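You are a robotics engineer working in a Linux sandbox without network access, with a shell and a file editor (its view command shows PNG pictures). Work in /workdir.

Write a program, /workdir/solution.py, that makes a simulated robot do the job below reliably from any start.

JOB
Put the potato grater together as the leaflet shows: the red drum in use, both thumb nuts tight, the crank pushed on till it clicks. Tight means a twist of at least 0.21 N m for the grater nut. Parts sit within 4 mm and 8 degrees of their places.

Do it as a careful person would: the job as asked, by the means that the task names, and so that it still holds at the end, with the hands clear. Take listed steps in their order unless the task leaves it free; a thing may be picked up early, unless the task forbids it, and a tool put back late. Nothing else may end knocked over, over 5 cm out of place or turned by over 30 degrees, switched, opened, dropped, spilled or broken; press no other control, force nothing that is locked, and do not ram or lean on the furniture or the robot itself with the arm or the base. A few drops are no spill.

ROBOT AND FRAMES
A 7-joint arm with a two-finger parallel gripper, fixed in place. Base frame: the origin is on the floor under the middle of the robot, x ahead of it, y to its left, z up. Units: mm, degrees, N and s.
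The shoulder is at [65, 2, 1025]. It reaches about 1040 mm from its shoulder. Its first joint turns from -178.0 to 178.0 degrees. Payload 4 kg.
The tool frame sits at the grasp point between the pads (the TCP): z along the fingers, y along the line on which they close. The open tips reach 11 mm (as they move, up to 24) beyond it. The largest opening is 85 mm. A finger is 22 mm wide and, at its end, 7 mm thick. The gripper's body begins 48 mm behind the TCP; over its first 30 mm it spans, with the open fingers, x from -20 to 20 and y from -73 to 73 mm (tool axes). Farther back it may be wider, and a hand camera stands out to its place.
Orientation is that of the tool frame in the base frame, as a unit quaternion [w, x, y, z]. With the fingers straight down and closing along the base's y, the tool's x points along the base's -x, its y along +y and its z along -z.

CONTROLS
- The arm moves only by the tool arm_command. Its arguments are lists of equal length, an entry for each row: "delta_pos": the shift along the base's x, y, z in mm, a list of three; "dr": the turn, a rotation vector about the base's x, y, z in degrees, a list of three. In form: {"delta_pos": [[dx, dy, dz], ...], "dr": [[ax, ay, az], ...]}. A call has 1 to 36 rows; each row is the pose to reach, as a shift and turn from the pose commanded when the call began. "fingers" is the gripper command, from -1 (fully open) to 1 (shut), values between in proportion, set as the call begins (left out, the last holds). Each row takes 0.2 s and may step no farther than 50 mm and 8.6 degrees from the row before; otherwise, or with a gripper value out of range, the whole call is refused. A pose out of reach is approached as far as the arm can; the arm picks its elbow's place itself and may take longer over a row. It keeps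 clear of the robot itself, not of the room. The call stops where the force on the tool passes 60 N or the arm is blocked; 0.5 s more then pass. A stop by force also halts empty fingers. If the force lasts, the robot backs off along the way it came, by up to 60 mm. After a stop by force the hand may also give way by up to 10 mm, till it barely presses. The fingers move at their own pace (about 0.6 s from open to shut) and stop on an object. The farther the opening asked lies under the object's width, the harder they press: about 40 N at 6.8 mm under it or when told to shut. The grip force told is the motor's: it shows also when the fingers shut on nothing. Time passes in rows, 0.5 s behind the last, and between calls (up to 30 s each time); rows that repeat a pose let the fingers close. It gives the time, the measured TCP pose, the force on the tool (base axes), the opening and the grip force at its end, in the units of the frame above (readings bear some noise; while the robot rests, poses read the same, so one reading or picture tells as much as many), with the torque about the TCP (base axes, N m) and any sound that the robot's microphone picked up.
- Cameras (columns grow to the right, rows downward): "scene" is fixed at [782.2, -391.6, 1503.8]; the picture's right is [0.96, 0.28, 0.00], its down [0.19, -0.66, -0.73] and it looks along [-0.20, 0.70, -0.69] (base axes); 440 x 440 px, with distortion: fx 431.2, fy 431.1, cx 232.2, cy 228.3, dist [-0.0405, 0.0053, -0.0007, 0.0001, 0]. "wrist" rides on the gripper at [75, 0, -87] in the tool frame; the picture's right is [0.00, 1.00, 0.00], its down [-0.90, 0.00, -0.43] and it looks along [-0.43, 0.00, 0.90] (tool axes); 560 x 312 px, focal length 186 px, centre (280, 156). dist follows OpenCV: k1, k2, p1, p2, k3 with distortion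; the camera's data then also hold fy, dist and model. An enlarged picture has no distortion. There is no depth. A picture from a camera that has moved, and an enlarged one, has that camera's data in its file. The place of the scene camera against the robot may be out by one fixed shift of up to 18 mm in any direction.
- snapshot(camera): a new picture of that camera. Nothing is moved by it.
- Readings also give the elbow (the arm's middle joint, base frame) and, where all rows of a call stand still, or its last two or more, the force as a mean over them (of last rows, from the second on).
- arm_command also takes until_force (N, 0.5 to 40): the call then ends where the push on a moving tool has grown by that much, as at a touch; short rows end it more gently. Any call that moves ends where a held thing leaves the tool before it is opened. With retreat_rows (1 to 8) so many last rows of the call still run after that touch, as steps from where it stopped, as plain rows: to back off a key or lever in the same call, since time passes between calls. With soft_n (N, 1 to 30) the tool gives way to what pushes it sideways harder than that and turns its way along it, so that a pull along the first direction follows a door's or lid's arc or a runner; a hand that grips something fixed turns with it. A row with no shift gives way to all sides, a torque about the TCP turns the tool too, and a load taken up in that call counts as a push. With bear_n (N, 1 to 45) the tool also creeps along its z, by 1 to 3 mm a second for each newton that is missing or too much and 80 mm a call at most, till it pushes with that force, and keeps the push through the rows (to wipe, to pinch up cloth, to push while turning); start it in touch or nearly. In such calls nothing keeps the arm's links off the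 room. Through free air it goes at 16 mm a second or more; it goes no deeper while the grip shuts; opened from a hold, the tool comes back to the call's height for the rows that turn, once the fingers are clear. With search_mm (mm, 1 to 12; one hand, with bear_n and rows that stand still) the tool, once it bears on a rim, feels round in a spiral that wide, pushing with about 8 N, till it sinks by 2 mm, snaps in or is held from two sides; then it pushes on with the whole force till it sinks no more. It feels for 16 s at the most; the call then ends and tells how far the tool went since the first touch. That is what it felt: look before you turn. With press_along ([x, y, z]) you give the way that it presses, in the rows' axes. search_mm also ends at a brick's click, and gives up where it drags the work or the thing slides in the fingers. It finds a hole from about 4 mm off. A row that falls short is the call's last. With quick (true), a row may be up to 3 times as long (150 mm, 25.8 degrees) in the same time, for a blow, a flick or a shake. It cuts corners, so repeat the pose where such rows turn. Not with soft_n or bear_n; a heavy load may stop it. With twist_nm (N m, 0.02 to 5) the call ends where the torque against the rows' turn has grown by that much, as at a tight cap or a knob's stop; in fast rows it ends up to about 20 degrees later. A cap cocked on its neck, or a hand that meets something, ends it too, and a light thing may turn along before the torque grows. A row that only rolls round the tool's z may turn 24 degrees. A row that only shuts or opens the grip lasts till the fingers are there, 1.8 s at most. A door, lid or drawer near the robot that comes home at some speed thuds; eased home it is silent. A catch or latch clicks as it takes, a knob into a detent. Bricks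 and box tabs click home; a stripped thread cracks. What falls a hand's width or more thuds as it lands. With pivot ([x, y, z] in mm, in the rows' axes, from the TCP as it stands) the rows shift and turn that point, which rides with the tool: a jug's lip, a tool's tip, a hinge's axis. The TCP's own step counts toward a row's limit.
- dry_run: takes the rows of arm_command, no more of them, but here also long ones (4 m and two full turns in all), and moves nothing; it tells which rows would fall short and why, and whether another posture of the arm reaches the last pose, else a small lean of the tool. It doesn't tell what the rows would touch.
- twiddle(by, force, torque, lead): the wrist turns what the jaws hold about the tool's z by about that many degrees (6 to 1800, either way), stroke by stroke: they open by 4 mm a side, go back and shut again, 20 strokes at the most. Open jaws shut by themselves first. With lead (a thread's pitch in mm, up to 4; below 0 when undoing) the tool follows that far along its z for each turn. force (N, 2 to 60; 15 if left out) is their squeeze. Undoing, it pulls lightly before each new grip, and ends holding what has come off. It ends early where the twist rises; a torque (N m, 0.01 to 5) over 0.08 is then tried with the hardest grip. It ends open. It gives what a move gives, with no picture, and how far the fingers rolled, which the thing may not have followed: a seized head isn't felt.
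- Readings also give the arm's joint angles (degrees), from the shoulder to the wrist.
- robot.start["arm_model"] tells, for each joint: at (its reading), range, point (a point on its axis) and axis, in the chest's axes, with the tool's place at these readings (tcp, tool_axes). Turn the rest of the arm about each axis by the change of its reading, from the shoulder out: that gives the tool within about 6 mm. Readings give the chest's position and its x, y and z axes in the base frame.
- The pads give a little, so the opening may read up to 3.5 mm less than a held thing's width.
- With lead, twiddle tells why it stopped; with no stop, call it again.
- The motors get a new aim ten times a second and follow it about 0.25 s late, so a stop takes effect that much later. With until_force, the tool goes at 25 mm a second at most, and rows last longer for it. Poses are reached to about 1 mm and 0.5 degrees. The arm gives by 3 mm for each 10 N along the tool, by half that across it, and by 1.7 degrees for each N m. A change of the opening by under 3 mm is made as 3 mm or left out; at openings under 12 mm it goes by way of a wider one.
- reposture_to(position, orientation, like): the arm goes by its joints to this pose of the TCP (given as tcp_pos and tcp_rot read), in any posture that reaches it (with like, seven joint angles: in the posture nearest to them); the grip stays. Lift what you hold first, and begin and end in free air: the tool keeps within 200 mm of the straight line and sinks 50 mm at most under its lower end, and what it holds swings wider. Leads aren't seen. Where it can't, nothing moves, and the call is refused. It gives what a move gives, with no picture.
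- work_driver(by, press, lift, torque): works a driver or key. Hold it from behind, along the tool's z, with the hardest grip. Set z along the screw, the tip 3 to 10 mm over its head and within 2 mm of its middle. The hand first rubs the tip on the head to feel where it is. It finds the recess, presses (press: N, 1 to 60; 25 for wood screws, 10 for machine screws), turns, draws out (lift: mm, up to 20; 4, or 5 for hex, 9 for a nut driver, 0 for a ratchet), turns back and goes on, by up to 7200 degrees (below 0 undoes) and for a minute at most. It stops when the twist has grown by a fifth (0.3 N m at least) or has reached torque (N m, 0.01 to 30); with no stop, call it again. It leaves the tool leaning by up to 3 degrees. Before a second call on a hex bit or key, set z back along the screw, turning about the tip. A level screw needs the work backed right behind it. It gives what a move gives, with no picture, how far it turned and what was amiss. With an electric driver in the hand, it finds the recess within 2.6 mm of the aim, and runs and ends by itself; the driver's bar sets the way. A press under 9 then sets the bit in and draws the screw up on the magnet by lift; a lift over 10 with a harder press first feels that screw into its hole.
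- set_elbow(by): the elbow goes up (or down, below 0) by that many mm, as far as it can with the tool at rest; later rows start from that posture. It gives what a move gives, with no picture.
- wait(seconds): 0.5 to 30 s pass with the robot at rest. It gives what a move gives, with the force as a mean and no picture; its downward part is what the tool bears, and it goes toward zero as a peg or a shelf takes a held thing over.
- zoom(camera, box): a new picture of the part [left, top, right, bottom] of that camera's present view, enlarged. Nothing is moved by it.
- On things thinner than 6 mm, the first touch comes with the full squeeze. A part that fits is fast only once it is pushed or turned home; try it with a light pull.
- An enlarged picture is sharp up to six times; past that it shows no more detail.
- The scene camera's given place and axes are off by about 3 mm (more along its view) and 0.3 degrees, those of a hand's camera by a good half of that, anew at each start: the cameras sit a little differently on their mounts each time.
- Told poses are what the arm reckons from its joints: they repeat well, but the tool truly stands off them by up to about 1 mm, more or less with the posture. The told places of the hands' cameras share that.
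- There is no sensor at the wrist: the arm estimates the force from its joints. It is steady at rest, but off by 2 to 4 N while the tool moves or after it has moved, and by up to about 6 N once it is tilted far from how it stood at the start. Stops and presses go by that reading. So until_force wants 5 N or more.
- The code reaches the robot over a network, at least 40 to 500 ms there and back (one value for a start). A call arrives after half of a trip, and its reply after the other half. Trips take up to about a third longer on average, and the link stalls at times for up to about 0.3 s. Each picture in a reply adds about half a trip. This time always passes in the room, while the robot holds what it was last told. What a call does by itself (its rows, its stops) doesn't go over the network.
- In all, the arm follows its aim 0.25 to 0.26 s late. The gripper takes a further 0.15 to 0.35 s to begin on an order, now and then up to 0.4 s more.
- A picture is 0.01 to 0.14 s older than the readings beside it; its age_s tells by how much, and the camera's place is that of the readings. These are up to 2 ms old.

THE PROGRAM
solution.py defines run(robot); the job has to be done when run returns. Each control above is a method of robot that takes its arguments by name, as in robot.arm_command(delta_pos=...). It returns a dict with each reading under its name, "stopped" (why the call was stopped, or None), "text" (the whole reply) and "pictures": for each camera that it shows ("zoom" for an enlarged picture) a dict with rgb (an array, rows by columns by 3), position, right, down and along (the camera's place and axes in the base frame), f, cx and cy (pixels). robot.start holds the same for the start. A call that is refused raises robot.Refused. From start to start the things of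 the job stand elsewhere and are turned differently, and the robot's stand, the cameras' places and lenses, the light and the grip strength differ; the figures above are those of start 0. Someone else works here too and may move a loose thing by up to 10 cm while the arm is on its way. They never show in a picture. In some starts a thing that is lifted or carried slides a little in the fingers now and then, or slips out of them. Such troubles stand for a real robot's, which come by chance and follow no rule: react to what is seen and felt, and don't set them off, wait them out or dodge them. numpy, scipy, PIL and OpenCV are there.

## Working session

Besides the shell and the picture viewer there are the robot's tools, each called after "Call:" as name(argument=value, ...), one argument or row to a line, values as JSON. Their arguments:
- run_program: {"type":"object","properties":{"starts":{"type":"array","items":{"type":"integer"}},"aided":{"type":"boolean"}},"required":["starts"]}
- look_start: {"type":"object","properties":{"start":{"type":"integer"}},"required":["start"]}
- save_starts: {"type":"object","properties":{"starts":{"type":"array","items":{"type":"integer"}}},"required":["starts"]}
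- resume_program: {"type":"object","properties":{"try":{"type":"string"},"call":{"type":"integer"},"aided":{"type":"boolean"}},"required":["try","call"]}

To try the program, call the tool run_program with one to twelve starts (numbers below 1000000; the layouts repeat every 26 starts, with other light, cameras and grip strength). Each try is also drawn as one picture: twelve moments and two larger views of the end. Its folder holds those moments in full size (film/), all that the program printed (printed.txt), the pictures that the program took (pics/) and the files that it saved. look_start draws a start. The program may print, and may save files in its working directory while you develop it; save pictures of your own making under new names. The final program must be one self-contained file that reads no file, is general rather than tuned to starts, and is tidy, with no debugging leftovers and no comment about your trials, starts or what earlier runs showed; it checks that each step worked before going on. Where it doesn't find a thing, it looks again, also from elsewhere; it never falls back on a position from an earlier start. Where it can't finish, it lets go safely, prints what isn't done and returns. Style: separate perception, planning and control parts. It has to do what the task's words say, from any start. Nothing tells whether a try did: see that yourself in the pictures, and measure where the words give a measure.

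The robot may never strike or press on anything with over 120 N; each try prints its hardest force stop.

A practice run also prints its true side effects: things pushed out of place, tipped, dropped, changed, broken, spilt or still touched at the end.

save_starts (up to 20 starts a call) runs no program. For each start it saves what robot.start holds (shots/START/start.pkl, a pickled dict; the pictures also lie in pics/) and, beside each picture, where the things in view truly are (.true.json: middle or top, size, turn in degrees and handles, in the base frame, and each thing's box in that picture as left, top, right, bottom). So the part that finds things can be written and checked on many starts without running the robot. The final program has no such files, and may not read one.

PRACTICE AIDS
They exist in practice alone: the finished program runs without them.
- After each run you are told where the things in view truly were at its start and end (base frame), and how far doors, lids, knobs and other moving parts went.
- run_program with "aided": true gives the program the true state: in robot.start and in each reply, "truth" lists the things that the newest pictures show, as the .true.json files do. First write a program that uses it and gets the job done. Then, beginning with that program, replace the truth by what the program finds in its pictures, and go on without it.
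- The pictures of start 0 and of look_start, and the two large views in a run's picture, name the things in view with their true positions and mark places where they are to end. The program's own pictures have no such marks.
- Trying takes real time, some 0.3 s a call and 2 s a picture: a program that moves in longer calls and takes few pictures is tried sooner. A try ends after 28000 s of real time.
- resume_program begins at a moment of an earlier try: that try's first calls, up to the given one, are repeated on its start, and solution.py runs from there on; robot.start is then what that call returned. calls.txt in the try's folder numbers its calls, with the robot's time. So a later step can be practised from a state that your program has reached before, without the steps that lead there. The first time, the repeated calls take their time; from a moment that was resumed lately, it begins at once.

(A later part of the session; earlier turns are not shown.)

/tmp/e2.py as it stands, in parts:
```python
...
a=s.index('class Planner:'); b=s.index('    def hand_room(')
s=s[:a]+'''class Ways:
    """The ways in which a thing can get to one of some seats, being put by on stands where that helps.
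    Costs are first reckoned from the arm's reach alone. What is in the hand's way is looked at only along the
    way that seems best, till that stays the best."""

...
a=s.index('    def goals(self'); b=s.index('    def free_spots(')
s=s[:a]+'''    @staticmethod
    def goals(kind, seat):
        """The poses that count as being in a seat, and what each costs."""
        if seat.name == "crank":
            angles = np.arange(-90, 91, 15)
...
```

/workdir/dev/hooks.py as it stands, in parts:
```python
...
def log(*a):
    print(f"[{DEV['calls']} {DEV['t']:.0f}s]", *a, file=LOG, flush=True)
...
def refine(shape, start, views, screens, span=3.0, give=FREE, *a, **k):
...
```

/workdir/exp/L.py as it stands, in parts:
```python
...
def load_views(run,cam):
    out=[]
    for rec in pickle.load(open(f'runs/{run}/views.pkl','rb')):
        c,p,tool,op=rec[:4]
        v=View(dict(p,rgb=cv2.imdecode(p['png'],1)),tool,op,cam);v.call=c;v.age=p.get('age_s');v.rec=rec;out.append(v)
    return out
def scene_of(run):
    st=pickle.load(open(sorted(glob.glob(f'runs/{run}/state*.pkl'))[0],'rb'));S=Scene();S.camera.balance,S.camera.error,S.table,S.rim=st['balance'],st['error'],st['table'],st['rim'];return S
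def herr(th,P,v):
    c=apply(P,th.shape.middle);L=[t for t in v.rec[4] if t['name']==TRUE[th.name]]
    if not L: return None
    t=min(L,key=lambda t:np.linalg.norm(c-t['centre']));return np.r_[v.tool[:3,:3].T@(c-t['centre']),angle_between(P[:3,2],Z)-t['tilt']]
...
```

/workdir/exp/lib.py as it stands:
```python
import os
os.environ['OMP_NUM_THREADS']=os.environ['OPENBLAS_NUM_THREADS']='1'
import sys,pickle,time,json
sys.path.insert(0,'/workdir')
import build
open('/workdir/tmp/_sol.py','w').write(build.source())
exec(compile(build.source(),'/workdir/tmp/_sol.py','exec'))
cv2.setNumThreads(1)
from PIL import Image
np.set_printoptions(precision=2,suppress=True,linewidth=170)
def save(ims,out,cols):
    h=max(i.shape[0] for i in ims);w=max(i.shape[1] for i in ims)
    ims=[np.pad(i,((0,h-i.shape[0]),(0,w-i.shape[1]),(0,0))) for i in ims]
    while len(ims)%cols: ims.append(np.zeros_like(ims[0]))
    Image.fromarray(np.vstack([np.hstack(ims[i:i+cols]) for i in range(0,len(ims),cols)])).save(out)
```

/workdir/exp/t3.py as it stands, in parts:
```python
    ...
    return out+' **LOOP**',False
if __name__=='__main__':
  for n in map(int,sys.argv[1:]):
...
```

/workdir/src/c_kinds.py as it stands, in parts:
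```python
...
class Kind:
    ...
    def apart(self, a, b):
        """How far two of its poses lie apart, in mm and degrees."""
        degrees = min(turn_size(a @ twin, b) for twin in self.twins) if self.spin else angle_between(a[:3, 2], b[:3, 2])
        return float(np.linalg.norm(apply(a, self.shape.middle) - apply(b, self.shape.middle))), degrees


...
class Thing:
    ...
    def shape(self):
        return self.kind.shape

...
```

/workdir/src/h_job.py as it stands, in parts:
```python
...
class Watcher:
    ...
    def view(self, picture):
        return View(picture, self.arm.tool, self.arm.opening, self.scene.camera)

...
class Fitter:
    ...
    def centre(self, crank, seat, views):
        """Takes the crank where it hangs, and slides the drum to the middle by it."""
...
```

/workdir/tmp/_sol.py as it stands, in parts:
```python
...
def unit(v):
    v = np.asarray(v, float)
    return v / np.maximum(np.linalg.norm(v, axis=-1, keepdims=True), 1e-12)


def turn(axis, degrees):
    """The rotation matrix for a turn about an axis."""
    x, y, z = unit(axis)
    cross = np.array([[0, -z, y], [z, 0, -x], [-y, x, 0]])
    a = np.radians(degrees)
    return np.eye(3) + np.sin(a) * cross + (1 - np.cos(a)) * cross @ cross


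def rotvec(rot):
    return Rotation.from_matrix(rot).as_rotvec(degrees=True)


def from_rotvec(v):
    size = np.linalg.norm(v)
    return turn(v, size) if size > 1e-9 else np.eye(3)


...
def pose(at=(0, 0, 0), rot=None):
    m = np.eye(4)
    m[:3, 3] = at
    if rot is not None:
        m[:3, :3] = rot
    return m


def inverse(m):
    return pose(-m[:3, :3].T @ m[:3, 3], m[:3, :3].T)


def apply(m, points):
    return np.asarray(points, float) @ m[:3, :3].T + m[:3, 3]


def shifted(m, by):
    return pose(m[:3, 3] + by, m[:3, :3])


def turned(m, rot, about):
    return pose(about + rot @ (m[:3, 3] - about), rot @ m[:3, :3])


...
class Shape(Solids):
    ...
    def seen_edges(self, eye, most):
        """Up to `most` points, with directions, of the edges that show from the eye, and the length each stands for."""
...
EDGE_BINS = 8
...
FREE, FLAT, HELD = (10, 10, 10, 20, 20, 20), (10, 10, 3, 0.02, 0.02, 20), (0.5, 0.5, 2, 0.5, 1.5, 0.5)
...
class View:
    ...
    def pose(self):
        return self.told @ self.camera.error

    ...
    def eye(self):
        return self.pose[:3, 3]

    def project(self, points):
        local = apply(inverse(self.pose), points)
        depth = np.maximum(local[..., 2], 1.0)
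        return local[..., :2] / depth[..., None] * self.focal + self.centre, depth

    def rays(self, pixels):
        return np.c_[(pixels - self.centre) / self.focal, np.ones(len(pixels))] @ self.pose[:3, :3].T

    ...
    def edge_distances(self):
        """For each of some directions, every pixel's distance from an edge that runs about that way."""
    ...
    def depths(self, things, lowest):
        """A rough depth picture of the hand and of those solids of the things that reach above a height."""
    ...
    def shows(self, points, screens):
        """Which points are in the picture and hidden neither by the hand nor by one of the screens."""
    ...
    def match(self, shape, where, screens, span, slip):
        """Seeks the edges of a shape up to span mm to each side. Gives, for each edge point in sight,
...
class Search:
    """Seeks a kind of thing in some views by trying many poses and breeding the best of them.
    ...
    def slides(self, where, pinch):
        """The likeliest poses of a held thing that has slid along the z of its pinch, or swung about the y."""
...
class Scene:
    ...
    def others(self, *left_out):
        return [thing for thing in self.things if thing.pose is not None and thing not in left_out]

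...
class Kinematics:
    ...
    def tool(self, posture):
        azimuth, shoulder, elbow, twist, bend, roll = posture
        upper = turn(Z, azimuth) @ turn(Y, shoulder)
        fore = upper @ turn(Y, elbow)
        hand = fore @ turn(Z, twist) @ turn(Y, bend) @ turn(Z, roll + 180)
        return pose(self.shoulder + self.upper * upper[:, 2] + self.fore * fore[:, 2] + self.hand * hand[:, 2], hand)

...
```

```bash
cd /workdir && cat > exp/s1.py <<'EOF'
# slide test data: real cases and synthetic slides
exec(open('/workdir/exp/L.py').read())
def detail(view,shape,where,screens):
    m=view.match(shape,where,screens,0.6,np.zeros(3))
    if m is None: return np.zeros((0,2)),np.zeros(0),np.zeros(0)
    at,way,off,st,px,ln=m
    borne=np.sqrt(st)*np.exp(-0.5*(off/(1.3*np.hypot(0.7*px,0.15)))**2)
    return view.project(at)[0]*np.median(px),borne,ln
def own(a,b,r=1.0):
    if not len(a[0]) or not len(b[0]): return 0,0
    m=cKDTree(b[0]).query(a[0])[0]>r
    return (a[1][m]@a[2][m])/max(a[2][m].sum(),1e-6),a[2][m].sum()
out=[]
rng=np.random.default_rng(int(sys.argv[1]))
for run in sys.argv[2:]:
    S=scene_of(run);V={v.call:v for v in load_views(run,S.camera)};last=(-99,None)
    for c,k,g,poses in pickle.load(open(f'runs/{run}/helds.pkl','rb')):
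        th=S.things[k];v=V[c]
        for t,p in zip(S.things,poses): t.pose=p
        if c-last[0]>25 or k!=last[1] or abs(v.rec[3]-last[2])>2.5: first=inverse(v.tool)@g
        last=(c,k,v.rec[3])
        e=herr(th,v.tool@first,v)
        if e is None: continue
        across=v.tool[:3,1];side=unit(np.cross(across,-Z));pinch=pose(v.tool[:3,3],np.c_[side,across,np.cross(side,across)])
        for syn in (0,1):
            G=v.tool@first
            if syn:
                if np.abs(e[:3]).max()>2.5: continue
                d=rng.uniform(3,14);a=rng.choice((0,0,1))*rng.uniform(-12,12)
                G=shifted(turned(G,turn(across,a),pinch[:3,3]),-d*pinch[:3,2])
            fit=lambda s: refine(th.shape,s,[v],S.others(),2,HELD,pinch)
            still=fit(G)
            C=[fit(p) for p in Search(th.kind,[v],S.others(),S.table,S.ANYWHERE).slides(G,pinch)]
            D0=detail(v,th.shape,still.pose,S.others())
            rows=[]
            for f in [still]+C:
                D=detail(v,th.shape,f.pose,S.others());rel=inverse(pinch)@f.pose@inverse(G)@pinch
                rows.append(dict(err=herr(th,f.pose,v),off=th.kind.apart(f.pose,v.tool@first),edges=f.edges,colour=f.colour,shown=f.shown,ev=f.evidence,q=f.quality,apart=th.kind.apart(f.pose,still.pose),a=own(D0,D),b=own(D,D0),D=D,shift=rel[:3,3],swing=rotvec(rel[:3,:3])[1]))
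            out.append(dict(run=run,call=c,name=th.name,syn=syn and (d,a),e=e,rows=rows))
    del V
pickle.dump(out,open(f'tmp/s1_{sys.argv[1]}.pkl','wb'))
EOF
export OMP_NUM_THREADS=1; ls runs/016_*/helds.pkl; (time python3 exp/s1.py 1 018_start0 018_start6 018_start7 018_start8 016_start2 016_start4 016_start5 ) 2>&1 | tail -5 & (time python3 exp/s1.py 2 018_start10 018_start11 018_start12 016_start9 016_start8 016_start12 016_start7 016_start6) 2>&1 | tail -5; wait
```

```text
runs/016_start0/helds.pkl
runs/016_start12/helds.pkl
runs/016_start2/helds.pkl
runs/016_start4/helds.pkl
runs/016_start5/helds.pkl
runs/016_start6/helds.pkl
runs/016_start7/helds.pkl
runs/016_start8/helds.pkl
runs/016_start9/helds.pkl

real	1m33.853s
user	1m31.490s
sys	0m0.894s

real	1m53.522s
user	1m50.973s
sys	0m1.292s
```

```bash
cd /workdir && cat > exp/s2.py <<'EOF'
import pickle,numpy as np
np.set_printoptions(precision=1,suppress=True,linewidth=200)
R=pickle.load(open('tmp/s1_1.pkl','rb'))+pickle.load(open('tmp/s1_2.pkl','rb'))
print(len(R))
for r in R:
    if r['syn']: continue
    s=r['rows'][0];b=max(r['rows'][1:],key=lambda x:x['ev'])
    if (b['apart'][0]>2.5 or b['apart'][1]>4) and b['ev']>1.2*s['ev'] and b['q']>.55:
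        print(r['run'][1:].replace('start',''),r['call'],r['name'],'e0',s['err'],'e1',b['err'],'a %.2f/%.0f b %.2f/%.0f'%(*b['a'],*b['b']),'E %.2f %.2f C %.2f %.2f r%.1f'%(s['edges'],b['edges'],s['colour'],b['colour'],b['ev']/s['ev']))
print()
for n in sorted({r['name'] for r in R}):
    A=[]
    for r in R:
        if r['syn'] and r['name']==n:
            s=r['rows'][0];b=min(r['rows'][1:],key=lambda x:x['off'][0]+x['off'][1]/3)
            if s['off'][0]>2.5: A.append((b['off'][0]<2.5,b['a'][0],b['b'][0],b['ev']/s['ev'],b is max(r['rows'][1:],key=lambda x:x['ev']),s['edges'],b['edges']))
    A=np.array(A,float);G=A[A[:,0]>0]
    print(n,len(A),'found',A[:,0].mean().round(2),'top',G[:,4].mean().round(2),'a',np.percentile(G[:,1],(10,50,90)).round(2).tolist(),'b',np.percentile(G[:,2],(10,50,90)).round(2).tolist(),'r',np.percentile(G[:,3],(10,50,90)).round(1).tolist())
EOF
python3 exp/s2.py
```

```text
1369
18_0 92 plate e0 [-0.   0.3 -7.7 -0.5] e1 [-0.4  0.4 -1.7 -0.9] a 0.48/204 b 0.89/245 E 0.46 0.88 C 0.88 0.95 r14.5
18_0 97 plate e0 [ 0.4  0.3 -7.7 -0.4] e1 [-0.1  0.4 -1.4 -0.8] a 0.49/208 b 0.88/255 E 0.49 0.87 C 0.86 0.92 r7.9
18_0 100 plate e0 [ 0.3  0.8 -7.9 -0.6] e1 [-0.2  0.9 -1.7 -0.7] a 0.48/205 b 0.85/251 E 0.47 0.85 C 0.85 0.93 r12.0
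18_0 343 block e0 [  2.6  -0.7  -8.6 -60.9] e1 [  8.1  -0.8  -8.8 -73.3] a 0.08/49 b 0.59/43 E 0.50 0.81 C 0.79 0.90 r6.2
18_0 345 block e0 [  0.   -0.7  -5.7 118.8] e1 [  3.5  -0.4  -8.6 111.7] a 0.70/88 b 0.90/108 E 0.68 0.89 C 0.75 0.69 r2.0
18_0 348 block e0 [ -0.1  -0.4  -5.  118.7] e1 [ -5.7  -0.4 -11.4 135.6] a 0.67/92 b 0.88/88 E 0.66 0.88 C 0.71 0.77 r2.0
18_0 351 block e0 [ -0.   -1.1  -5.  119.7] e1 [ -5.4  -1.1 -11.2 136.5] a 0.69/92 b 0.89/88 E 0.65 0.89 C 0.63 0.70 r2.1
18_0 571 crank e0 [-0.6 -1.4 -1.2 -0. ] e1 [ 0.1 -1.5 -3.6  4.3] a 0.64/34 b 0.31/21 E 0.55 0.67 C 0.71 0.78 r1.9
18_0 574 crank e0 [-0.6 -0.9 -1.2 -0.5] e1 [-0.2 -0.9 -2.8  7.9] a 0.94/36 b 0.44/20 E 0.59 0.69 C 0.80 0.83 r1.4
18_0 593 crank e0 [-7.7 -0.5 -4.5 -6.3] e1 [ -1.   -0.6  -3.2 -10.3] a 0.20/83 b 0.50/116 E 0.28 0.54 C 0.69 0.79 r16.3
18_0 598 crank e0 [-7.5 -0.7 -4.5 -6.5] e1 [-2.6 -0.6  1.9 -9.8] a 0.27/89 b 0.56/124 E 0.25 0.54 C 0.65 0.76 r16.9
18_0 783 blue drum e0 [ -9.6   0.    8.6 -57. ] e1 [-45.2   0.  -17.7  -4.8] a 0.37/367 b 0.57/215 E 0.38 0.56 C 0.21 0.82 r25.0
18_6 435 nut e0 [-1.8 -0.2  4.7 30.2] e1 [-1.7 -0.3  1.3 16.7] a 0.14/91 b 0.54/96 E 0.19 0.48 C 0.64 0.69 r6.4
18_6 438 nut e0 [-1.5  0.3  4.9 30.4] e1 [-1.6  0.2  0.5 17. ] a 0.23/100 b 0.56/105 E 0.27 0.52 C 0.67 0.70 r10.7
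18_6 441 nut e0 [-0.9 -0.2  5.4 30.3] e1 [ 0.8 -0.1 -1.8 27.2] a 0.26/78 b 0.59/77 E 0.24 0.55 C 0.67 0.74 r14.3
18_7 269 block e0 [ 0.  -0.6 -2.4 -0.4] e1 [-1.9 -0.6  0.9 -0.6] a 0.23/6 b 0.42/12 E 0.76 0.88 C 0.69 0.71 r1.5
18_7 356 nut e0 [-1.3  0.   0.1 15.3] e1 [-0.9  0.1 -1.2  4.3] a 0.19/42 b 0.64/37 E 0.40 0.58 C 0.73 0.71 r14.7
18_7 358 nut e0 [-0.7 -0.2  1.2 13.4] e1 [-0.6 -0.2 -1.5  2.5] a 0.32/77 b 0.56/73 E 0.29 0.56 C 0.59 0.60 r13.7
18_8 155 dish e0 [ 0.3  0.5 -1.3  0.8] e1 [-2.   0.5  3.7  6.1] a 0.49/315 b 0.56/292 E 0.48 0.51 C 0.87 0.87 r1.3
18_8 157 dish e0 [ 1.1 -0.  -1.4 -0.3] e1 [-0.7 -0.   0.8  0.2] a 0.54/189 b 0.62/183 E 0.52 0.57 C 0.90 0.90 r1.5
18_8 160 dish e0 [ 0.7  0.9 -1.3  0.5] e1 [-2.   0.9  3.6  5.8] a 0.51/336 b 0.58/309 E 0.50 0.54 C 0.90 0.90 r1.5
18_8 285 block e0 [-1.8  0.1 -6.4 45. ] e1 [-0.4  0.1 -4.  44.9] a 0.39/28 b 0.89/39 E 0.24 0.85 C 0.57 0.60 r92.7
18_8 289 block e0 [-2.1  0.1 -6.8 44.9] e1 [ 0.4  0.   2.  17.6] a 0.22/42 b 0.77/38 E 0.32 0.75 C 0.62 0.79 r38.1
18_8 291 block e0 [-1.7  0.4 -6.8 44.8] e1 [ 3.   0.3 -0.4 17.9] a 0.18/43 b 0.73/43 E 0.29 0.72 C 0.64 0.79 r35.6
18_8 293 block e0 [-1.7  0.4 -6.5 44.5] e1 [ 0.9  0.3  2.6 16. ] a 0.23/41 b 0.76/39 E 0.32 0.78 C 0.60 0.80 r43.4
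18_8 403 nut e0 [-1.6  0.3  3.7 30. ] e1 [ 1.2  0.2 -3.6 31.6] a 0.35/81 b 0.51/83 E 0.29 0.48 C 0.74 0.77 r6.0
18_8 405 nut e0 [-1.2 -0.2  4.1 30.1] e1 [ 0.5 -0.3 -3.5 33.8] a 0.37/82 b 0.58/83 E 0.32 0.55 C 0.67 0.76 r14.0
18_8 408 nut e0 [-1.5  0.1  4.4 30.1] e1 [-0.5 -0.1 -2.3 28.7] a 0.38/78 b 0.62/81 E 0.36 0.50 C 0.69 0.76 r8.9
18_8 465 nut e0 [-1.3 -0.1  0.6 15.3] e1 [ 1.2 -0.4 -2.8  0.8] a 0.26/50 b 0.81/39 E 0.44 0.60 C 0.72 0.69 r8.3
18_8 467 nut e0 [-0.1  0.1 -0.1 14.5] e1 [ 0.3  0.1 -1.1  1.5] a 0.46/48 b 0.79/42 E 0.48 0.70 C 0.70 0.71 r4.1
18_8 470 nut e0 [-1.6 -0.2  0.4 14.3] e1 [-1.2 -0.3 -0.5  1.2] a 0.42/49 b 0.90/38 E 0.50 0.76 C 0.72 0.71 r4.2
18_8 570 brush e0 [-0.5  0.2 -1.5  0.4] e1 [-4.3  0.1  5.   1.5] a 0.75/112 b 0.77/116 E 0.73 0.76 C 0.63 0.68 r1.2
16_2 94 plate e0 [ 0.1 -0.2 -3.  -0.7] e1 [ 0.3 -0.  -0.1  1.2] a 0.72/182 b 0.87/205 E 0.72 0.87 C 0.77 0.79 r1.7
16_2 97 plate e0 [-0.7 -0.3 -3.6  0.6] e1 [-0.6 -0.2 -0.8 -0.7] a 0.77/180 b 0.86/201 E 0.77 0.86 C 0.84 0.86 r1.4
16_2 240 block e0 [-0.4  0.8 -0.9  0.4] e1 [  0.8   0.4 -15.8   1.3] a 0.75/125 b 0.81/114 E 0.74 0.82 C 0.47 0.48 r1.2
16_2 270 block e0 [ 0.1  0.5 -1.1  1.1] e1 [-1.7  0.3  6.  13.4] a 0.92/40 b 0.78/45 E 0.88 0.93 C 0.88 0.95 r1.4
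16_2 297 block e0 [ 0.   0.6 -0.9  1. ] e1 [-2.   0.3  8.4 19.3] a 0.91/82 b 0.81/47 E 0.89 0.92 C 0.88 0.95 r1.3
16_2 334 chute e0 [ -0.3   0.8 -15.4   0.5] e1 [-0.6  0.7 -0.2  0.4] a 0.28/831 b 0.77/880 E 0.27 0.77 C 0.62 0.73 r41.9
16_2 336 chute e0 [  0.2   0.1 -15.4   0.2] e1 [ 0.1  0.1 -1.2  0.1] a 0.32/621 b 0.79/817 E 0.31 0.77 C 0.72 0.81 r46.3
16_2 339 chute e0 [  0.3  -0.  -15.6   0.2] e1 [ 0.3  0.1 -0.5  0. ] a 0.33/612 b 0.80/814 E 0.32 0.78 C 0.67 0.77 r48.7
16_2 429 nut e0 [-0.5 -0.2  0.9 15.7] e1 [-0.   0.  -0.1  2.5] a 0.34/45 b 0.74/38 E 0.44 0.66 C 0.75 0.73 r11.2
16_2 431 nut e0 [-1.7  0.1  1.5 15.6] e1 [-1.2  0.2  0.4  2.5] a 0.43/51 b 0.84/38 E 0.50 0.71 C 0.66 0.64 r3.1
16_2 434 nut e0 [-0.9  0.   0.8 15.8] e1 [ 7.9 -0.1 -9.7  7.1] a 0.50/88 b 0.53/75 E 0.47 0.52 C 0.67 0.63 r1.8
16_2 471 crank e0 [ 0.2 -0.   0.7  1.3] e1 [ 1.3  0.  -2.2  1. ] a 0.47/26 b 0.72/24 E 0.49 0.63 C 0.82 0.89 r3.2
16_4 293 block e0 [-3.6  2.  -2.6 36.5] e1 [-2.8  1.9 10.3 59. ] a 0.46/128 b 0.57/96 E 0.43 0.52 C 0.81 0.77 r6.9
16_4 296 block e0 [ -3.7   0.7  -4.2 -40.3] e1 [-20.9   0.8   4.9 -58.1] a 0.33/116 b 0.80/51 E 0.31 0.79 C 0.92 0.90 r18.7
16_4 299 block e0 [ -3.9   1.2  -3.1 -41. ] e1 [-20.2   1.2   5.7 -58. ] a 0.34/113 b 0.84/51 E 0.33 0.84 C 0.90 0.89 r21.5
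16_4 302 block e0 [ -4.5   0.9  -3.5 -40.7] e1 [-23.7   1.1   9.4 -56. ] a 0.33/114 b 0.76/58 E 0.32 0.75 C 0.93 0.93 r19.0
16_4 484 nut e0 [-1.3  0.3  4.2 30. ] e1 [-0.   0.4 -1.4 28.4] a 0.33/80 b 0.54/78 E 0.30 0.50 C 0.69 0.77 r9.0
16_4 486 nut e0 [-0.4  0.1  3.2 29.1] e1 [ 1.7  0.3 -3.  25.1] a 0.44/73 b 0.60/74 E 0.38 0.55 C 0.65 0.71 r13.7
16_4 489 nut e0 [ 0.3  0.3  5.2 29.8] e1 [ 1.9  0.3 -3.2 33.8] a 0.46/83 b 0.63/84 E 0.38 0.54 C 0.66 0.73 r13.3
16_4 560 crank e0 [-0.6 -0.1 -0.3 -0.2] e1 [ 1.5 -0.2 -3.5 -0.4] a 0.62/73 b 0.71/70 E 0.60 0.66 C 0.83 0.86 r1.4
16_4 563 crank e0 [-0.7  0.3 -0.8  0.3] e1 [  5.9   0.2  -8.4 -11.1] a 0.57/85 b 0.61/103 E 0.55 0.59 C 0.80 0.68 r1.4
16_5 159 dish e0 [1.3 0.4 0.1 0.4] e1 [-1.6  0.5  4.3  5.9] a 0.37/367 b 0.57/346 E 0.40 0.53 C 0.90 0.93 r10.8
16_5 162 dish e0 [ 1.7 -0.1 -0.2  0.4] e1 [-1.2 -0.   3.8 -2.2] a 0.42/368 b 0.58/345 E 0.45 0.55 C 0.90 0.93 r3.8
16_5 165 dish e0 [ 1.6  0.1 -0.   0.5] e1 [-1.4  0.1  1.1  0. ] a 0.47/280 b 0.59/274 E 0.48 0.57 C 0.92 0.95 r2.3
16_5 429 nut e0 [-1.  -1.1  2.7 30.4] e1 [ 1.2 -1.2 -3.2 30. ] a 0.17/82 b 0.48/79 E 0.17 0.47 C 0.75 0.79 r5.1
16_5 435 nut e0 [ 0.3 -0.6  5.2 29.9] e1 [ 1.1 -0.6 -1.5 26.5] a 0.27/84 b 0.56/84 E 0.29 0.51 C 0.65 0.71 r9.1
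18_10 157 dish e0 [ 0.7 -0.1 -0.4 -0.6] e1 [-1.5  0.1  1.1 -0.5] a 0.36/192 b 0.51/181 E 0.37 0.59 C 0.86 0.87 r16.5
18_10 361 nut e0 [-1.3  0.3  0.9 14.7] e1 [-0.4  0.3 -1.5  7.6] a 0.30/36 b 0.58/33 E 0.45 0.51 C 0.71 0.70 r2.6
18_10 364 nut e0 [-0.9  1.   0.  14.9] e1 [-0.5  1.1 -1.2  1.9] a 0.36/43 b 0.76/39 E 0.43 0.66 C 0.72 0.70 r20.0
18_10 424 nut e0 [-2.5 -0.   2.7 30.7] e1 [-0.3  0.1 -2.8 26.4] a 0.39/73 b 0.54/73 E 0.32 0.53 C 0.67 0.73 r11.4
18_10 426 nut e0 [-1.2  0.5  3.9 29.8] e1 [ 0.6  0.8 -3.7 29.8] a 0.42/83 b 0.57/83 E 0.35 0.52 C 0.67 0.76 r10.9
18_10 429 nut e0 [-1.3  0.7  4.3 30.3] e1 [ 0.2  0.9 -1.9 25.4] a 0.39/78 b 0.58/81 E 0.37 0.52 C 0.68 0.75 r11.2
18_11 233 block e0 [ 0.6 -0.4 -0.3  0.4] e1 [-8.8 -0.4  8.7 15.9] a 0.88/112 b 0.93/118 E 0.81 0.88 C 0.76 0.78 r1.3
18_11 254 block e0 [-5.   0.3 -3.7 59.9] e1 [-0.4  0.3 -5.3 52.7] a 0.77/89 b 0.83/103 E 0.71 0.83 C 0.69 0.69 r1.6
18_11 257 block e0 [-5.8 -0.9 -2.9 60.5] e1 [ 2.9 -0.9 -8.5 60.6] a 0.69/86 b 0.80/109 E 0.68 0.79 C 0.61 0.59 r1.7
18_11 259 block e0 [-5.9  0.2 -3.7 61.2] e1 [ 1.4  0.3  2.5 20.4] a 0.31/25 b 0.76/64 E 0.75 0.77 C 0.60 0.91 r1.5
18_11 278 block e0 [ -6.3  -0.   -4.1 104.8] e1 [ -9.3  -0.   -7.5 119.4] a 0.22/89 b 0.99/89 E 0.22 0.99 C 0.68 0.71 r58.6
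18_11 280 block e0 [ -6.1  -0.4  -4.  103.9] e1 [-16.   -0.4  15.9 129.1] a 0.46/85 b 0.66/161 E 0.45 0.63 C 0.69 0.86 r12.5
18_11 283 block e0 [ -7.2  -0.2  -2.9 102.3] e1 [-13.3  -0.3  23.8 106.4] a 0.49/82 b 0.71/169 E 0.50 0.69 C 0.67 0.67 r5.7
18_11 286 block e0 [ -6.7   0.1  -2.9 102.2] e1 [-10.2   0.1  -8.6 117.4] a 0.48/90 b 0.80/89 E 0.45 0.79 C 0.52 0.71 r13.8
18_11 447 nut e0 [ 0.3 -0.4  0.  -0.6] e1 [-15.1  -0.5 -15.7  53.3] a 0.40/103 b 0.61/53 E 0.38 0.54 C 0.59 0.85 r10.9
18_11 481 nut e0 [-5.1  0.5  3.1 59.5] e1 [ 2.3  0.5 -5.6 59.8] a 0.45/88 b 0.54/87 E 0.36 0.51 C 0.71 0.68 r9.1
18_11 518 crank e0 [ 0.7  0.3 -1.4  0.4] e1 [0.4 0.3 7.  0.4] a 0.58/72 b 0.54/70 E 0.62 0.69 C 0.91 0.89 r1.3
18_11 523 crank e0 [ 0.7 -0.2 -1.4  0.3] e1 [-0.3 -0.1  4.4  0.3] a 0.69/65 b 0.67/60 E 0.64 0.75 C 0.90 0.90 r1.5
18_11 541 crank e0 [ 0.5 -0.3 -1.7 -0.2] e1 [-0.5 -0.3  4.3 -0.2] a 0.45/62 b 0.26/56 E 0.52 0.57 C 0.90 0.89 r1.5
18_11 562 crank e0 [ 1.   0.3 -2.3  0.2] e1 [-0.2  0.4 -1.2  0.2] a 0.63/70 b 0.63/69 E 0.56 0.71 C 0.87 0.86 r2.0
18_11 565 crank e0 [ 0.2 -0.3 -2.   0.2] e1 [-0.8 -0.2  3.8  0.2] a 0.71/65 b 0.65/60 E 0.65 0.72 C 0.88 0.84 r1.2
18_11 583 crank e0 [ 0.8  0.4 -0.3  0.2] e1 [ 1.2  0.5 -5.   0.1] a 0.90/19 b 0.66/20 E 0.71 0.77 C 0.80 0.83 r1.3
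18_11 587 crank e0 [ 1.4 -0.5 -1.4  0.2] e1 [ 0.7 -0.2  1.8 -0.1] a 0.46/70 b 0.76/64 E 0.53 0.79 C 0.71 0.74 r3.4
18_11 608 crank e0 [ 0.7 -0.2 -6.7 -0.1] e1 [ 0.4  0.  -1.3 -0.2] a 0.37/131 b 0.77/131 E 0.36 0.74 C 0.77 0.88 r35.4
18_11 610 crank e0 [ 2.1  0.1 -5.3 -0.1] e1 [ 1.   0.2 -2.4 -0.1] a 0.45/71 b 0.60/67 E 0.53 0.66 C 0.88 0.88 r2.2
18_11 613 crank e0 [ 1.9 -0.  -5.   0.2] e1 [-0.1  0.  -1.4  0.1] a 0.42/80 b 0.37/79 E 0.51 0.58 C 0.90 0.89 r1.8
18_11 670 blue drum e0 [-0.3 -0.1 -1.8  0.3] e1 [-1.9 -0.2 -4.1 -6.7] a 0.54/237 b 0.57/159 E 0.54 0.58 C 0.50 0.78 r1.5
18_11 724 brush e0 [ 0.1 -0.2 -1.5  0.1] e1 [-3.7 -0.1  5.3  1.7] a 0.69/106 b 0.75/112 E 0.66 0.75 C 0.56 0.56 r1.4
18_11 767 blue drum e0 [ 0.7  0.3 -0.7  0.2] e1 [ 0.9  0.3 -3.2  2.1] a 0.55/72 b 0.76/69 E 0.55 0.72 C 0.41 0.43 r2.4
18_12 321 block e0 [-0.2  0.6 -0.2 -0. ] e1 [-10.    0.4  16.6  -0.5] a 0.70/107 b 0.65/87 E 0.74 0.78 C 0.68 0.72 r1.3
18_12 323 block e0 [-2.4 -0.2 -0.4  2.2] e1 [-4.4 -0.3  5.1  1.4] a 0.87/15 b 0.87/13 E 0.62 0.92 C 0.60 0.63 r2.6
18_12 327 block e0 [-2.6  0.  -0.  -0.3] e1 [-10.9   0.1  17.1  -0.9] a 0.60/26 b 0.51/48 E 0.59 0.80 C 0.80 0.90 r2.7
18_12 329 block e0 [-1.3  0.3 -0.1  0.2] e1 [-4.   0.4  6.4 -1. ] a 0.83/13 b 0.92/15 E 0.63 0.94 C 0.77 0.80 r2.6
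18_12 331 block e0 [-1.8  0.1 -0.6 -1.9] e1 [-1.7  0.1  1.9 -1.1] a 0.12/47 b 0.93/92 E 0.60 0.94 C 0.80 0.83 r2.9
18_12 352 block e0 [-3.5  0.4 -2.7 45.5] e1 [  2.7   0.4 -11.9  38.9] a 0.35/122 b 0.74/90 E 0.32 0.73 C 0.69 0.67 r24.0
18_12 355 block e0 [-2.7  0.8 -1.8 45.5] e1 [  6.    0.8 -12.4  27.9] a 0.46/102 b 0.56/55 E 0.52 0.68 C 0.69 0.64 r2.2
18_12 358 block e0 [-2.5  0.7 -3.  45.3] e1 [ 1.2  0.8 -9.5 43.3] a 0.20/39 b 0.51/29 E 0.45 0.73 C 0.67 0.65 r10.3
18_12 445 nut e0 [-0.6  0.5  1.3 15.3] e1 [-0.2  0.4  0.3  2.1] a 0.44/49 b 0.87/38 E 0.48 0.74 C 0.71 0.68 r4.7
18_12 447 nut e0 [-1.1 -0.1  1.1 15.8] e1 [-0.6 -0.4  0.   2.6] a 0.29/45 b 0.90/30 E 0.42 0.71 C 0.71 0.68 r26.5
18_12 450 nut e0 [-0.4 -0.   0.4 15.2] e1 [-0.  -0.2 -0.7  2.1] a 0.34/48 b 0.83/38 E 0.41 0.71 C 0.71 0.68 r26.2
18_12 509 nut e0 [-1.4  0.7  3.7 30.5] e1 [ 0.6  0.8 -2.6 33.9] a 0.25/81 b 0.44/79 E 0.21 0.47 C 0.74 0.76 r5.5
18_12 511 nut e0 [-0.7  0.4  5.2 30. ] e1 [ 0.3  0.3 -1.3 28.7] a 0.28/81 b 0.54/81 E 0.22 0.49 C 0.69 0.76 r7.5
18_12 514 nut e0 [-1.3  0.3  5.3 29.6] e1 [ 0.3  0.2 -2.7 33.6] a 0.25/80 b 0.57/79 E 0.24 0.50 C 0.67 0.73 r8.5
18_12 617 brush e0 [0.5 0.1 0.8 0.1] e1 [-3.3  0.1  7.4  1.8] a 0.73/109 b 0.79/118 E 0.71 0.77 C 0.57 0.60 r1.4
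18_12 620 brush e0 [ 0.2 -0.8 -0.1  0.2] e1 [-1.6 -0.8  3.3 -0.5] a 0.75/92 b 0.81/96 E 0.72 0.78 C 0.47 0.50 r1.3
18_12 653 blue drum e0 [ 0.6 -0.6 -0.1 -0.1] e1 [-4.7 -0.6  8.1 -0.1] a 0.49/151 b 0.65/141 E 0.49 0.64 C 0.85 0.85 r3.0
18_12 691 blue drum e0 [ 1.4 -0.1  0.4  0.2] e1 [-2.8  0.   6.4  0.1] a 0.64/151 b 0.87/151 E 0.63 0.87 C 0.75 0.83 r2.4
18_12 694 blue drum e0 [ 1.  -0.3  0.7 -0. ] e1 [-3.8 -0.2  7.4 -0.3] a 0.61/147 b 0.84/156 E 0.63 0.84 C 0.77 0.85 r2.4
18_12 717 blue drum e0 [-16.   -0.8  -8.6  -0.7] e1 [-0.2 -0.9 -0.1  0.6] a 0.44/149 b 0.63/169 E 0.44 0.64 C 0.00 0.61 r69.5
18_12 720 blue drum e0 [-15.6   0.2  -9.1  -0.6] e1 [-0.7  0.2  0.1 -0.9] a 0.45/143 b 0.71/169 E 0.44 0.71 C 0.00 0.37 r61.8
16_9 428 nut e0 [-1.   0.2  5.3 15.3] e1 [-0.9  0.7  0.8  1.5] a 0.18/96 b 0.80/89 E 0.23 0.79 C 0.64 0.69 r36.6
16_9 430 nut e0 [-1.6 -0.1  6.6 14. ] e1 [-1.5  0.1  1.   0.4] a 0.23/107 b 0.81/93 E 0.25 0.80 C 0.67 0.71 r36.9
16_9 433 nut e0 [-2.1 -0.4  5.5 14.6] e1 [ 1.4 -0.1 -2.8  3.6] a 0.29/82 b 0.68/66 E 0.26 0.68 C 0.68 0.70 r24.6
16_8 229 block e0 [-0.4 -0.4 -1.4  0.3] e1 [-12.9  -0.3   0.4  28. ] a 0.89/118 b 0.83/122 E 0.83 0.83 C 0.10 0.20 r1.5
16_8 280 block e0 [-0.5  0.1 -1.9 -0.7] e1 [-17.8   0.2   6.6  27.2] a 0.85/117 b 0.79/132 E 0.82 0.78 C 0.08 0.22 r1.7
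16_8 346 block e0 [ 2.9 -0.2 -6.6 90.2] e1 [-2.  -0.2  6.8 90.1] a 0.40/144 b 0.54/130 E 0.36 0.56 C 0.76 0.78 r12.9
16_8 349 block e0 [ 3.  -0.1 -7.  90.4] e1 [-3.6  0.   8.5 90.3] a 0.47/147 b 0.60/131 E 0.43 0.62 C 0.79 0.81 r16.4
16_8 352 block e0 [ 1.8 -0.1 -7.9 89.9] e1 [-2.9 -0.1 11.7 89.9] a 0.43/99 b 0.48/99 E 0.39 0.55 C 0.75 0.73 r13.7
16_8 401 block e0 [ 5.2 -0.6 -9.6 75.2] e1 [ 1.7 -0.4 -3.8 75.4] a 0.32/46 b 0.51/35 E 0.41 0.59 C 0.86 0.91 r16.9
16_8 404 block e0 [ 4.5  0.1 -9.8 74.3] e1 [-2.1 -0.1  8.  22.3] a 0.56/172 b 0.80/53 E 0.51 0.85 C 0.77 0.79 r3.5
16_8 407 block e0 [ 4.5 -0.1 -9.6 74.3] e1 [-2.  -0.2  8.2 22.3] a 0.56/172 b 0.82/54 E 0.49 0.80 C 0.78 0.77 r3.5
16_12 164 dish e0 [0.2 0.2 0.2 0.4] e1 [-1.5  0.1  2.1  0.1] a 0.50/213 b 0.60/209 E 0.47 0.51 C 0.88 0.88 r1.6
16_7 357 nut e0 [-0.8 -0.5  0.7 15.1] e1 [-0.4 -0.6 -0.4  2. ] a 0.32/42 b 0.84/40 E 0.43 0.73 C 0.73 0.71 r28.9
16_7 359 nut e0 [-1.3  0.7  0.4 14.6] e1 [-0.9  0.3 -0.6  1.5] a 0.36/40 b 0.79/33 E 0.45 0.71 C 0.69 0.66 r8.3
16_7 362 nut e0 [-1.  -0.  -0.1 14.7] e1 [-0.6 -0.1 -1.2  1.7] a 0.38/41 b 0.82/38 E 0.46 0.70 C 0.66 0.64 r6.0

block 135 found 0.72 top 0.7 a [0.19, 0.47, 0.84] b [0.64, 0.85, 0.93] r [1.5, 4.0, 56.4]
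blue drum 48 found 0.94 top 0.78 a [0.35, 0.48, 0.58] b [0.51, 0.7, 0.77] r [2.4, 6.9, 29.0]
brush 33 found 0.88 top 0.45 a [0.46, 0.63, 0.72] b [0.65, 0.74, 0.81] r [1.2, 2.1, 7.2]
chute 33 found 1.0 top 0.97 a [0.26, 0.34, 0.47] b [0.65, 0.73, 0.77] r [9.7, 32.2, 41.1]
crank 35 found 0.83 top 0.62 a [0.21, 0.31, 0.41] b [0.52, 0.68, 0.83] r [8.2, 24.1, 45.2]
dish 56 found 0.95 top 0.91 a [0.28, 0.38, 0.5] b [0.54, 0.73, 0.86] r [3.3, 20.8, 45.0]
nut 71 found 0.75 top 0.64 a [0.26, 0.38, 0.46] b [0.5, 0.73, 0.8] r [2.3, 34.5, 47.2]
plate 82 found 0.98 top 0.96 a [0.32, 0.44, 0.58] b [0.69, 0.82, 0.89] r [2.5, 25.4, 59.4]
pusher 32 found 0.97 top 0.87 a [0.32, 0.45, 0.63] b [0.64, 0.78, 0.84] r [1.5, 7.0, 45.2]
red drum 55 found 0.98 top 0.94 a [0.34, 0.42, 0.51] b [0.6, 0.68, 0.78] r [3.8, 24.1, 40.9]
yellow drum 36 found 0.92 top 0.88 a [0.31, 0.46, 0.61] b [0.57, 0.73, 0.83] r [3.3, 16.3, 45.6]
```

```bash
cd /workdir && cat > exp/s3.py <<'EOF'
exec(open('/workdir/exp/L.py').read())
import re
class Imprint:
    def __init__(self, shape, where, view, screens):
        at, along, _ = shape.seen_edges(apply(inverse(where), view.eye), 400)
        at, along = apply(where, at), along @ where[:3, :3].T
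        pixels, depth = view.project(at)
        run = view.project(at + 0.2 * along)[0] - pixels
        def features(xy, direction):
            return np.c_[xy, 3 * np.cos(2 * direction), 3 * np.sin(2 * direction)]
        rows, columns, directions = view.edges
        apart, nearest = cKDTree(features(np.c_[columns, rows], directions)).query(features(pixels, np.arctan2(run[:, 1], run[:, 0])))
        keep = (apart < 1.5 + 0.8 * view.focal / depth) & view.shows(at, screens)
        found = np.c_[columns, rows][nearest[keep]]
        keep2 = np.isinf(view.depths([], 0)[found[:, 1], found[:, 0]]) | (depth[keep] < view.depths([], 0)[found[:, 1], found[:, 0]] - 8)
        self.at = apply(inverse(where), view.eye + view.rays(found) * depth[keep, None])[keep2]
        self.along = (along[keep] @ where[:3, :3])[keep2]
    def scores(self, view, poses, blur):
        local = inverse(view.pose) @ poses
        at, run = local[:, :3, :3] @ self.at.T + local[:, :3, 3:], local[:, :3, :3] @ self.along.T
        z = np.maximum(at[:, 2], 1)
        x, y = at[:, 0] / z, at[:, 1] / z
        column = (x * view.focal + (view.centre[0] + 0.5)).clip(0, view.width - 1).astype(np.int32)
        row = (y * view.focal + (view.centre[1] + 0.5)).clip(0, view.height - 1).astype(np.int32)
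        pixel = row * view.width + column
        seen = view.depths([], 0).ravel()[pixel] > z - 8
        angle = np.arctan2(run[:, 1] - y * run[:, 2], run[:, 0] - x * run[:, 2])
        bins = (angle * (EDGE_BINS / np.pi) + (EDGE_BINS + 0.5)).astype(np.int32) % EDGE_BINS
        reach = 2 * (blur * view.focal / z + 1)
        edges = np.maximum(1 - view.edge_distances[bins, pixel] / reach, 0)
        return ((edges - 0.25) * seen).sum(1) / (len(self.at) + 5)
    def track(self, view, where, pinch):
        random = np.random.default_rng(0)
        def poses(m):
            turns = Rotation.from_rotvec(np.outer(m[:, 2], Y), degrees=True).as_matrix()
            P = np.tile(np.eye(4), (len(m), 1, 1)); P[:, :3, :3] = turns; P[:, 0, 3] = m[:, 0]; P[:, 2, 3] = m[:, 1]
            return pinch @ P @ inverse(pinch) @ where
        def climb(m, sizes):
            for size in sizes:
                young = np.repeat(m, 30, axis=0) + random.normal(size=(30 * len(m), 3)) * size * (0.5, 1, 1.5)
                young[::30] = m
                s = self.scores(view, poses(young), 0.3 + size).reshape(len(m), 30)
                m = young[s.argmax(1) + 30 * np.arange(len(m))]
            s = self.scores(view, poses(m), 0.4)
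            return m, s
        n = 3000
        m = np.c_[random.normal(size=n) * random.choice((0.5, 3), n), random.uniform(-20, 40, n), random.normal(size=n) * random.choice((0, 3, 10, 30), n)]
        m = m[np.argsort(-self.scores(view, poses(m), 1.5))[:20]]
        m, s = climb(m, (1.2, 0.8, 0.5, 0.3, 0.2))
        m0, s0 = climb(np.zeros((1, 3)), (0.2, 0.1))
        return poses(m)[s.argmax()], s.max(), s0[0], m[s.argmax()]
if __name__=='__main__':
  out=[]
  rng=np.random.default_rng(int(sys.argv[1]))
  for run in sys.argv[2:]:
    S=scene_of(run);V={v.call:v for v in load_views(run,S.camera)}
    grips=[int(re.match(r'\[(\d+)',l)[1]) for l in open(f'runs/{run}/log.txt') if "'fingers': 1.0" in l]
    last=None
    for c,k,g,poses in pickle.load(open(f'runs/{run}/helds.pkl','rb')):
        th=S.things[k];v=V[c]
        for t,p in zip(S.things,poses): t.pose=p
        G0=max(x for x in grips if x<c)
        across=v.tool[:3,1];side=unit(np.cross(across,-Z));pinch=pose(v.tool[:3,3],np.c_[side,across,np.cross(side,across)])
        if G0!=last:
            last=G0;f=refine(th.shape,g,[v],S.others(),2,HELD,pinch);first=inverse(v.tool)@f.pose;e0=herr(th,f.pose,v)
            imp=Imprint(th.shape,f.pose,v,S.others())
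            if e0 is not None and np.abs(e0[:3]).max()>3: imp=None
            continue
        e=herr(th,v.tool@first,v)
        if e is None or imp is None: continue
        for syn in (0,1):
            G=v.tool@first
            if syn:
                if np.abs(e[:3]).max()>2.5: continue
                d=rng.uniform(3,14);a=rng.choice((0,0,1))*rng.uniform(-12,12)
                G=shifted(turned(G,turn(across,a),pinch[:3,3]),-d*pinch[:3,2])
            t0=time.time();P,s,s0,m=imp.track(v,G,pinch)
            out.append(dict(run=run,call=c,name=th.name,syn=syn and (d,a),e=e,e1=herr(th,P,v),off=th.kind.apart(P,v.tool@first),moved=th.kind.apart(P,G),s=s,s0=s0,m=m,n=len(imp.at),t=time.time()-t0))
    del V
  pickle.dump(out,open(f'tmp/s3_{sys.argv[1]}.pkl','wb'))
EOF
cat > exp/s4.py <<'EOF'
import pickle,numpy as np
np.set_printoptions(precision=1,suppress=True,linewidth=200)
R=pickle.load(open('tmp/s3_1.pkl','rb'))+pickle.load(open('tmp/s3_2.pkl','rb'))
print(len(R),np.mean([r['t'] for r in R]))
for r in R:
    if not r['syn'] and (r['s']-r['s0']>.05 and (r['moved'][0]>1.5 or r['moved'][1]>3)):
        print(r['run'][1:].replace('start',''),r['call'],r['name'],r['n'],r['e'],r['e1'],'s %.2f %.2f'%(r['s0'],r['s']))
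for n in sorted({r['name'] for r in R}):
    A=np.array([(r['off'][0]<1.5 and r['off'][1]<3,r['s']-r['s0'],r['s0']) for r in R if r['syn'] and r['name']==n]);B=np.array([(r['s0'],r['n']) for r in R if not r['syn'] and r['name']==n])
    print(n,len(A),'found',A[:,0].mean().round(2),'gain',np.percentile(A[:,1],(0,10,50)).round(2).tolist(),'still',np.percentile(B[:,0],(0,10,50)).round(2).tolist(),'n',np.percentile(B[:,1],(0,10,50)).round().tolist())
EOF
export OMP_NUM_THREADS=1; (python3 exp/s3.py 1 018_start0 018_start6 018_start7 018_start8 016_start2 016_start4 016_start5 ) 2>&1 | tail -5 & (python3 exp/s3.py 2 018_start10 018_start11 018_start12 016_start9 016_start8 016_start12 016_start7 016_start6) 2>&1 | tail -5; wait; python3 exp/s4.py | head -70
```

```text
1015 0.04368509565080915
18_0 92 plate 132 [-0.1 -0.1 -8.3 -0.7] [-1.1 -0.1 -0.7 -0.4] s 0.14 0.43
18_0 97 plate 132 [ 0.4  0.3 -8.3 -0.6] [ 0.1  0.3 -1.8 -0.8] s 0.19 0.61
18_0 100 plate 132 [ 0.2  0.8 -8.8 -0.7] [ 0.3  0.8 -2.2 -0.7] s 0.12 0.58
18_0 593 crank 55 [-7.8 -0.5 -5.  -6. ] [ 0.3 -0.5 -7.6 -6. ] s -0.15 0.41
18_0 598 crank 55 [-7.6 -0.7 -4.9 -6.2] [  2.2  -0.7  -9.2 -11.8] s -0.10 0.38
18_0 636 crank 55 [-6.4  0.3 -5.7 -2.2] [ 2.7  0.3 -9.1 -7.3] s -0.15 0.35
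18_0 638 crank 55 [-5.9  0.7 -5.8 -2.7] [  3.3   0.7 -10.   -8.3] s -0.15 0.37
18_8 291 block 36 [-0.7  0.3 -0.3  0.1] [-0.3  0.3  3.4 11.9] s 0.55 0.60
18_8 293 block 36 [-0.8  0.3  0.  -0.4] [ 0.4  0.3 -0.9 -0.4] s 0.54 0.61
18_8 318 block 130 [ 0.4 -0.4 -0.5  0.3] [-13.5  -0.4  37.2  25.5] s 0.57 0.64
18_8 467 nut 115 [ 1.  -0.1 -1.1 -0.9] [-0.6 -0.1  0.3 -0.5] s 0.47 0.57
18_8 575 brush 132 [-0.1 -0.2 -1.3  0.2] [ 4.2 -0.2 -7.3  1.7] s 0.45 0.52
16_2 94 plate 91 [-0.  -0.4 -3.1 -0.7] [ 2.8 -0.4 -3.   1.9] s 0.21 0.28
16_2 97 plate 91 [-0.7 -0.3 -3.6  0.8] [ 0.3 -0.3 -0.9 -0.8] s 0.32 0.45
16_2 234 block 131 [-0.1  0.4  0.3  0.1] [-13.1   0.4  35.9  26.5] s 0.52 0.63
16_2 240 block 131 [-0.1  0.8  0.6  0.2] [-1.5  0.8  1.5  0.2] s 0.45 0.61
16_2 410 nut 112 [-0.4  0.5 -0.4 -0.7] [-7.1  0.5  7.2  8.4] s 0.28 0.37
16_2 471 crank 52 [ 0.4 -0.   1.4  1.2] [ 0.9 -0.  -0.3 -2. ] s 0.37 0.58
16_4 94 plate 139 [ 0.2  0.  -0.4 -0.8] [ 1.2  0.  -2.2 -0.1] s 0.35 0.41
16_4 128 plate 134 [0.2 0.3 0.4 0.6] [ 0.5  0.3 -1.1  1.3] s 0.29 0.47
16_4 272 block 128 [ 0.4 -0.3  0.3  0.6] [-15.7  -0.3  17.9  15.5] s 0.37 0.61
16_4 354 block 106 [ 0.5  0.4 -0.9 -0.9] [-1.5  0.4  1.1  0.5] s 0.57 0.66
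16_5 299 block 103 [-1.  -1.3 -0.4 -0.9] [-1.7 -1.3  1.4  1.8] s 0.62 0.67
16_5 539 brush 132 [-0.8 -0.6 -0.2  0.2] [-1.7 -0.6  1.6  0.6] s 0.38 0.47
18_10 157 dish 202 [ 0.6  0.  -0.2 -0.7] [-0.6  0.   0.7 -0.4] s 0.21 0.45
18_10 501 pusher 128 [-0.8  1.  -0.8 -0.7] [-1.4  1.   1.9 -0.6] s 0.30 0.40
18_11 257 block 85 [-0.2 -0.7  0.2  0.4] [-1.7 -0.7  7.5  9.4] s 0.56 0.63
18_11 259 block 85 [-0.   0.4 -0.7  0.3] [ 1.4  0.4  2.1 12.6] s 0.57 0.65
18_11 280 block 130 [ 0.6 -0.  -0.9  0.2] [-12.3  -0.   33.   25.9] s 0.17 0.59
18_11 457 nut 113 [ 2.3  0.3 -0.6  0.8] [-0.1  0.3 -0.5  0.7] s 0.08 0.45
18_11 459 nut 113 [ 1.2 -0.5 -1.3  1. ] [-0.4 -0.5 -1.5  1. ] s 0.01 0.38
18_11 562 crank 99 [ 0.8  1.  -2.8 -0.1] [ 0.1  1.   2.  -0.1] s -0.05 0.34
18_11 583 crank 99 [ 0.   0.6 -3.1  0.1] [0.5 0.6 1.9 0.1] s -0.04 0.43
18_11 587 crank 99 [ 0.5 -0.3 -3.4  0. ] [ 1.2 -0.3 -0.1 -0. ] s 0.17 0.62
18_11 589 crank 99 [-0.3 -0.  -3.5  0.1] [ 0.4 -0.   0.8  0.1] s 0.21 0.60
18_11 730 brush 134 [-0.3  0.2 -0.5  0.6] [-7.6  0.2 38.2  7. ] s 0.05 0.29
18_12 258 block 85 [-1.4  0.2 -0.3 -0.6] [-1.5  0.2  2.  -0.3] s 0.18 0.70
18_12 260 block 85 [-1.5  0.7 -0.1  0. ] [-2.8  0.7  3.2 -0.6] s 0.16 0.69
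18_12 321 block 86 [-0.9  0.4 -0.3 -0.9] [-1.3  0.4  1.8 -0.6] s 0.44 0.68
18_12 323 block 86 [-1.5 -0.2 -0.3  1.1] [-0.3 -0.2  2.6  9.4] s 0.44 0.69
18_12 327 block 86 [-1.7  0.  -0.1 -0.8] [-1.7  0.   1.6  0.5] s 0.46 0.66
18_12 329 block 86 [-0.5  0.3  0.2 -0.9] [-1.9  0.3  7.6  9.5] s 0.61 0.67
18_12 667 blue drum 68 [ 0.9 -0.1  0.4  0.1] [ 0.5 -0.1 -1.3  1.2] s 0.52 0.63
18_12 670 blue drum 68 [ 1.3 -0.2 -0.1  0.1] [-0.  -0.2  0.5  0.3] s 0.50 0.62
16_9 94 plate 97 [-1.2  0.2 -1.1 -0.7] [ 0.5  0.2 -2.1 -0.2] s 0.41 0.48
16_9 274 block 40 [-0.2  0.2 -0.5 -0.7] [-1.1  0.2  3.5  3.8] s 0.46 0.58
16_9 276 block 40 [-1.1 -0.  -0.7 -0.5] [-0.8 -0.   1.9  5.3] s 0.52 0.58
16_9 544 brush 137 [-0.2  1.2  0.1  0.3] [-17.4   1.2  -7.6  19.2] s 0.19 0.38
16_9 634 yellow drum 75 [-0.4  0.5  0.2  0.1] [ 1.   0.5 -0.9  0.3] s 0.37 0.45
16_8 286 block 105 [-0.2 -0.7 -0.4 -0.7] [-30.1  -0.7  25.4 -25.8] s 0.49 0.65
16_8 289 block 105 [-0.5 -0.7 -0.3 -0.7] [-32.2  -0.7  28.6 -28.2] s 0.50 0.62
16_8 292 block 105 [ 0.1 -0.4 -0.4 -0. ] [-11.5  -0.4  -0.7 -20.8] s 0.49 0.62
16_12 92 plate 134 [ 0.7  0.8 -0.9  0.4] [ 1.6  0.8 -2.4  1.6] s 0.13 0.31
block 126 found 0.67 gain [0.1, 0.26, 0.53] still [0.12, 0.44, 0.61] n [32.0, 85.0, 106.0]
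blue drum 36 found 0.83 gain [0.17, 0.3, 0.47] still [0.31, 0.44, 0.5] n [68.0, 68.0, 163.0]
brush 22 found 0.55 gain [0.05, 0.1, 0.19] still [0.05, 0.25, 0.46] n [132.0, 132.0, 136.0]
chute 20 found 1.0 gain [0.21, 0.31, 0.52] still [0.28, 0.44, 0.53] n [224.0, 234.0, 246.0]
crank 29 found 0.76 gain [0.41, 0.51, 0.63] still [-0.15, -0.07, 0.57] n [52.0, 54.0, 99.0]
dish 45 found 0.96 gain [0.24, 0.38, 0.52] still [0.21, 0.3, 0.48] n [165.0, 187.0, 209.0]
nut 80 found 0.85 gain [0.11, 0.39, 0.56] still [-0.05, 0.31, 0.53] n [104.0, 111.0, 115.0]
plate 53 found 0.91 gain [0.08, 0.37, 0.46] still [0.12, 0.29, 0.51] n [91.0, 105.0, 134.0]
pusher 22 found 0.91 gain [0.26, 0.3, 0.48] still [0.23, 0.34, 0.49] n [87.0, 122.0, 128.0]
red drum 42 found 0.95 gain [0.3, 0.36, 0.5] still [0.33, 0.4, 0.46] n [142.0, 143.0, 170.0]
yellow drum 24 found 0.88 gain [0.1, 0.34, 0.4] still [0.21, 0.33, 0.49] n [75.0, 95.0, 179.0]
```

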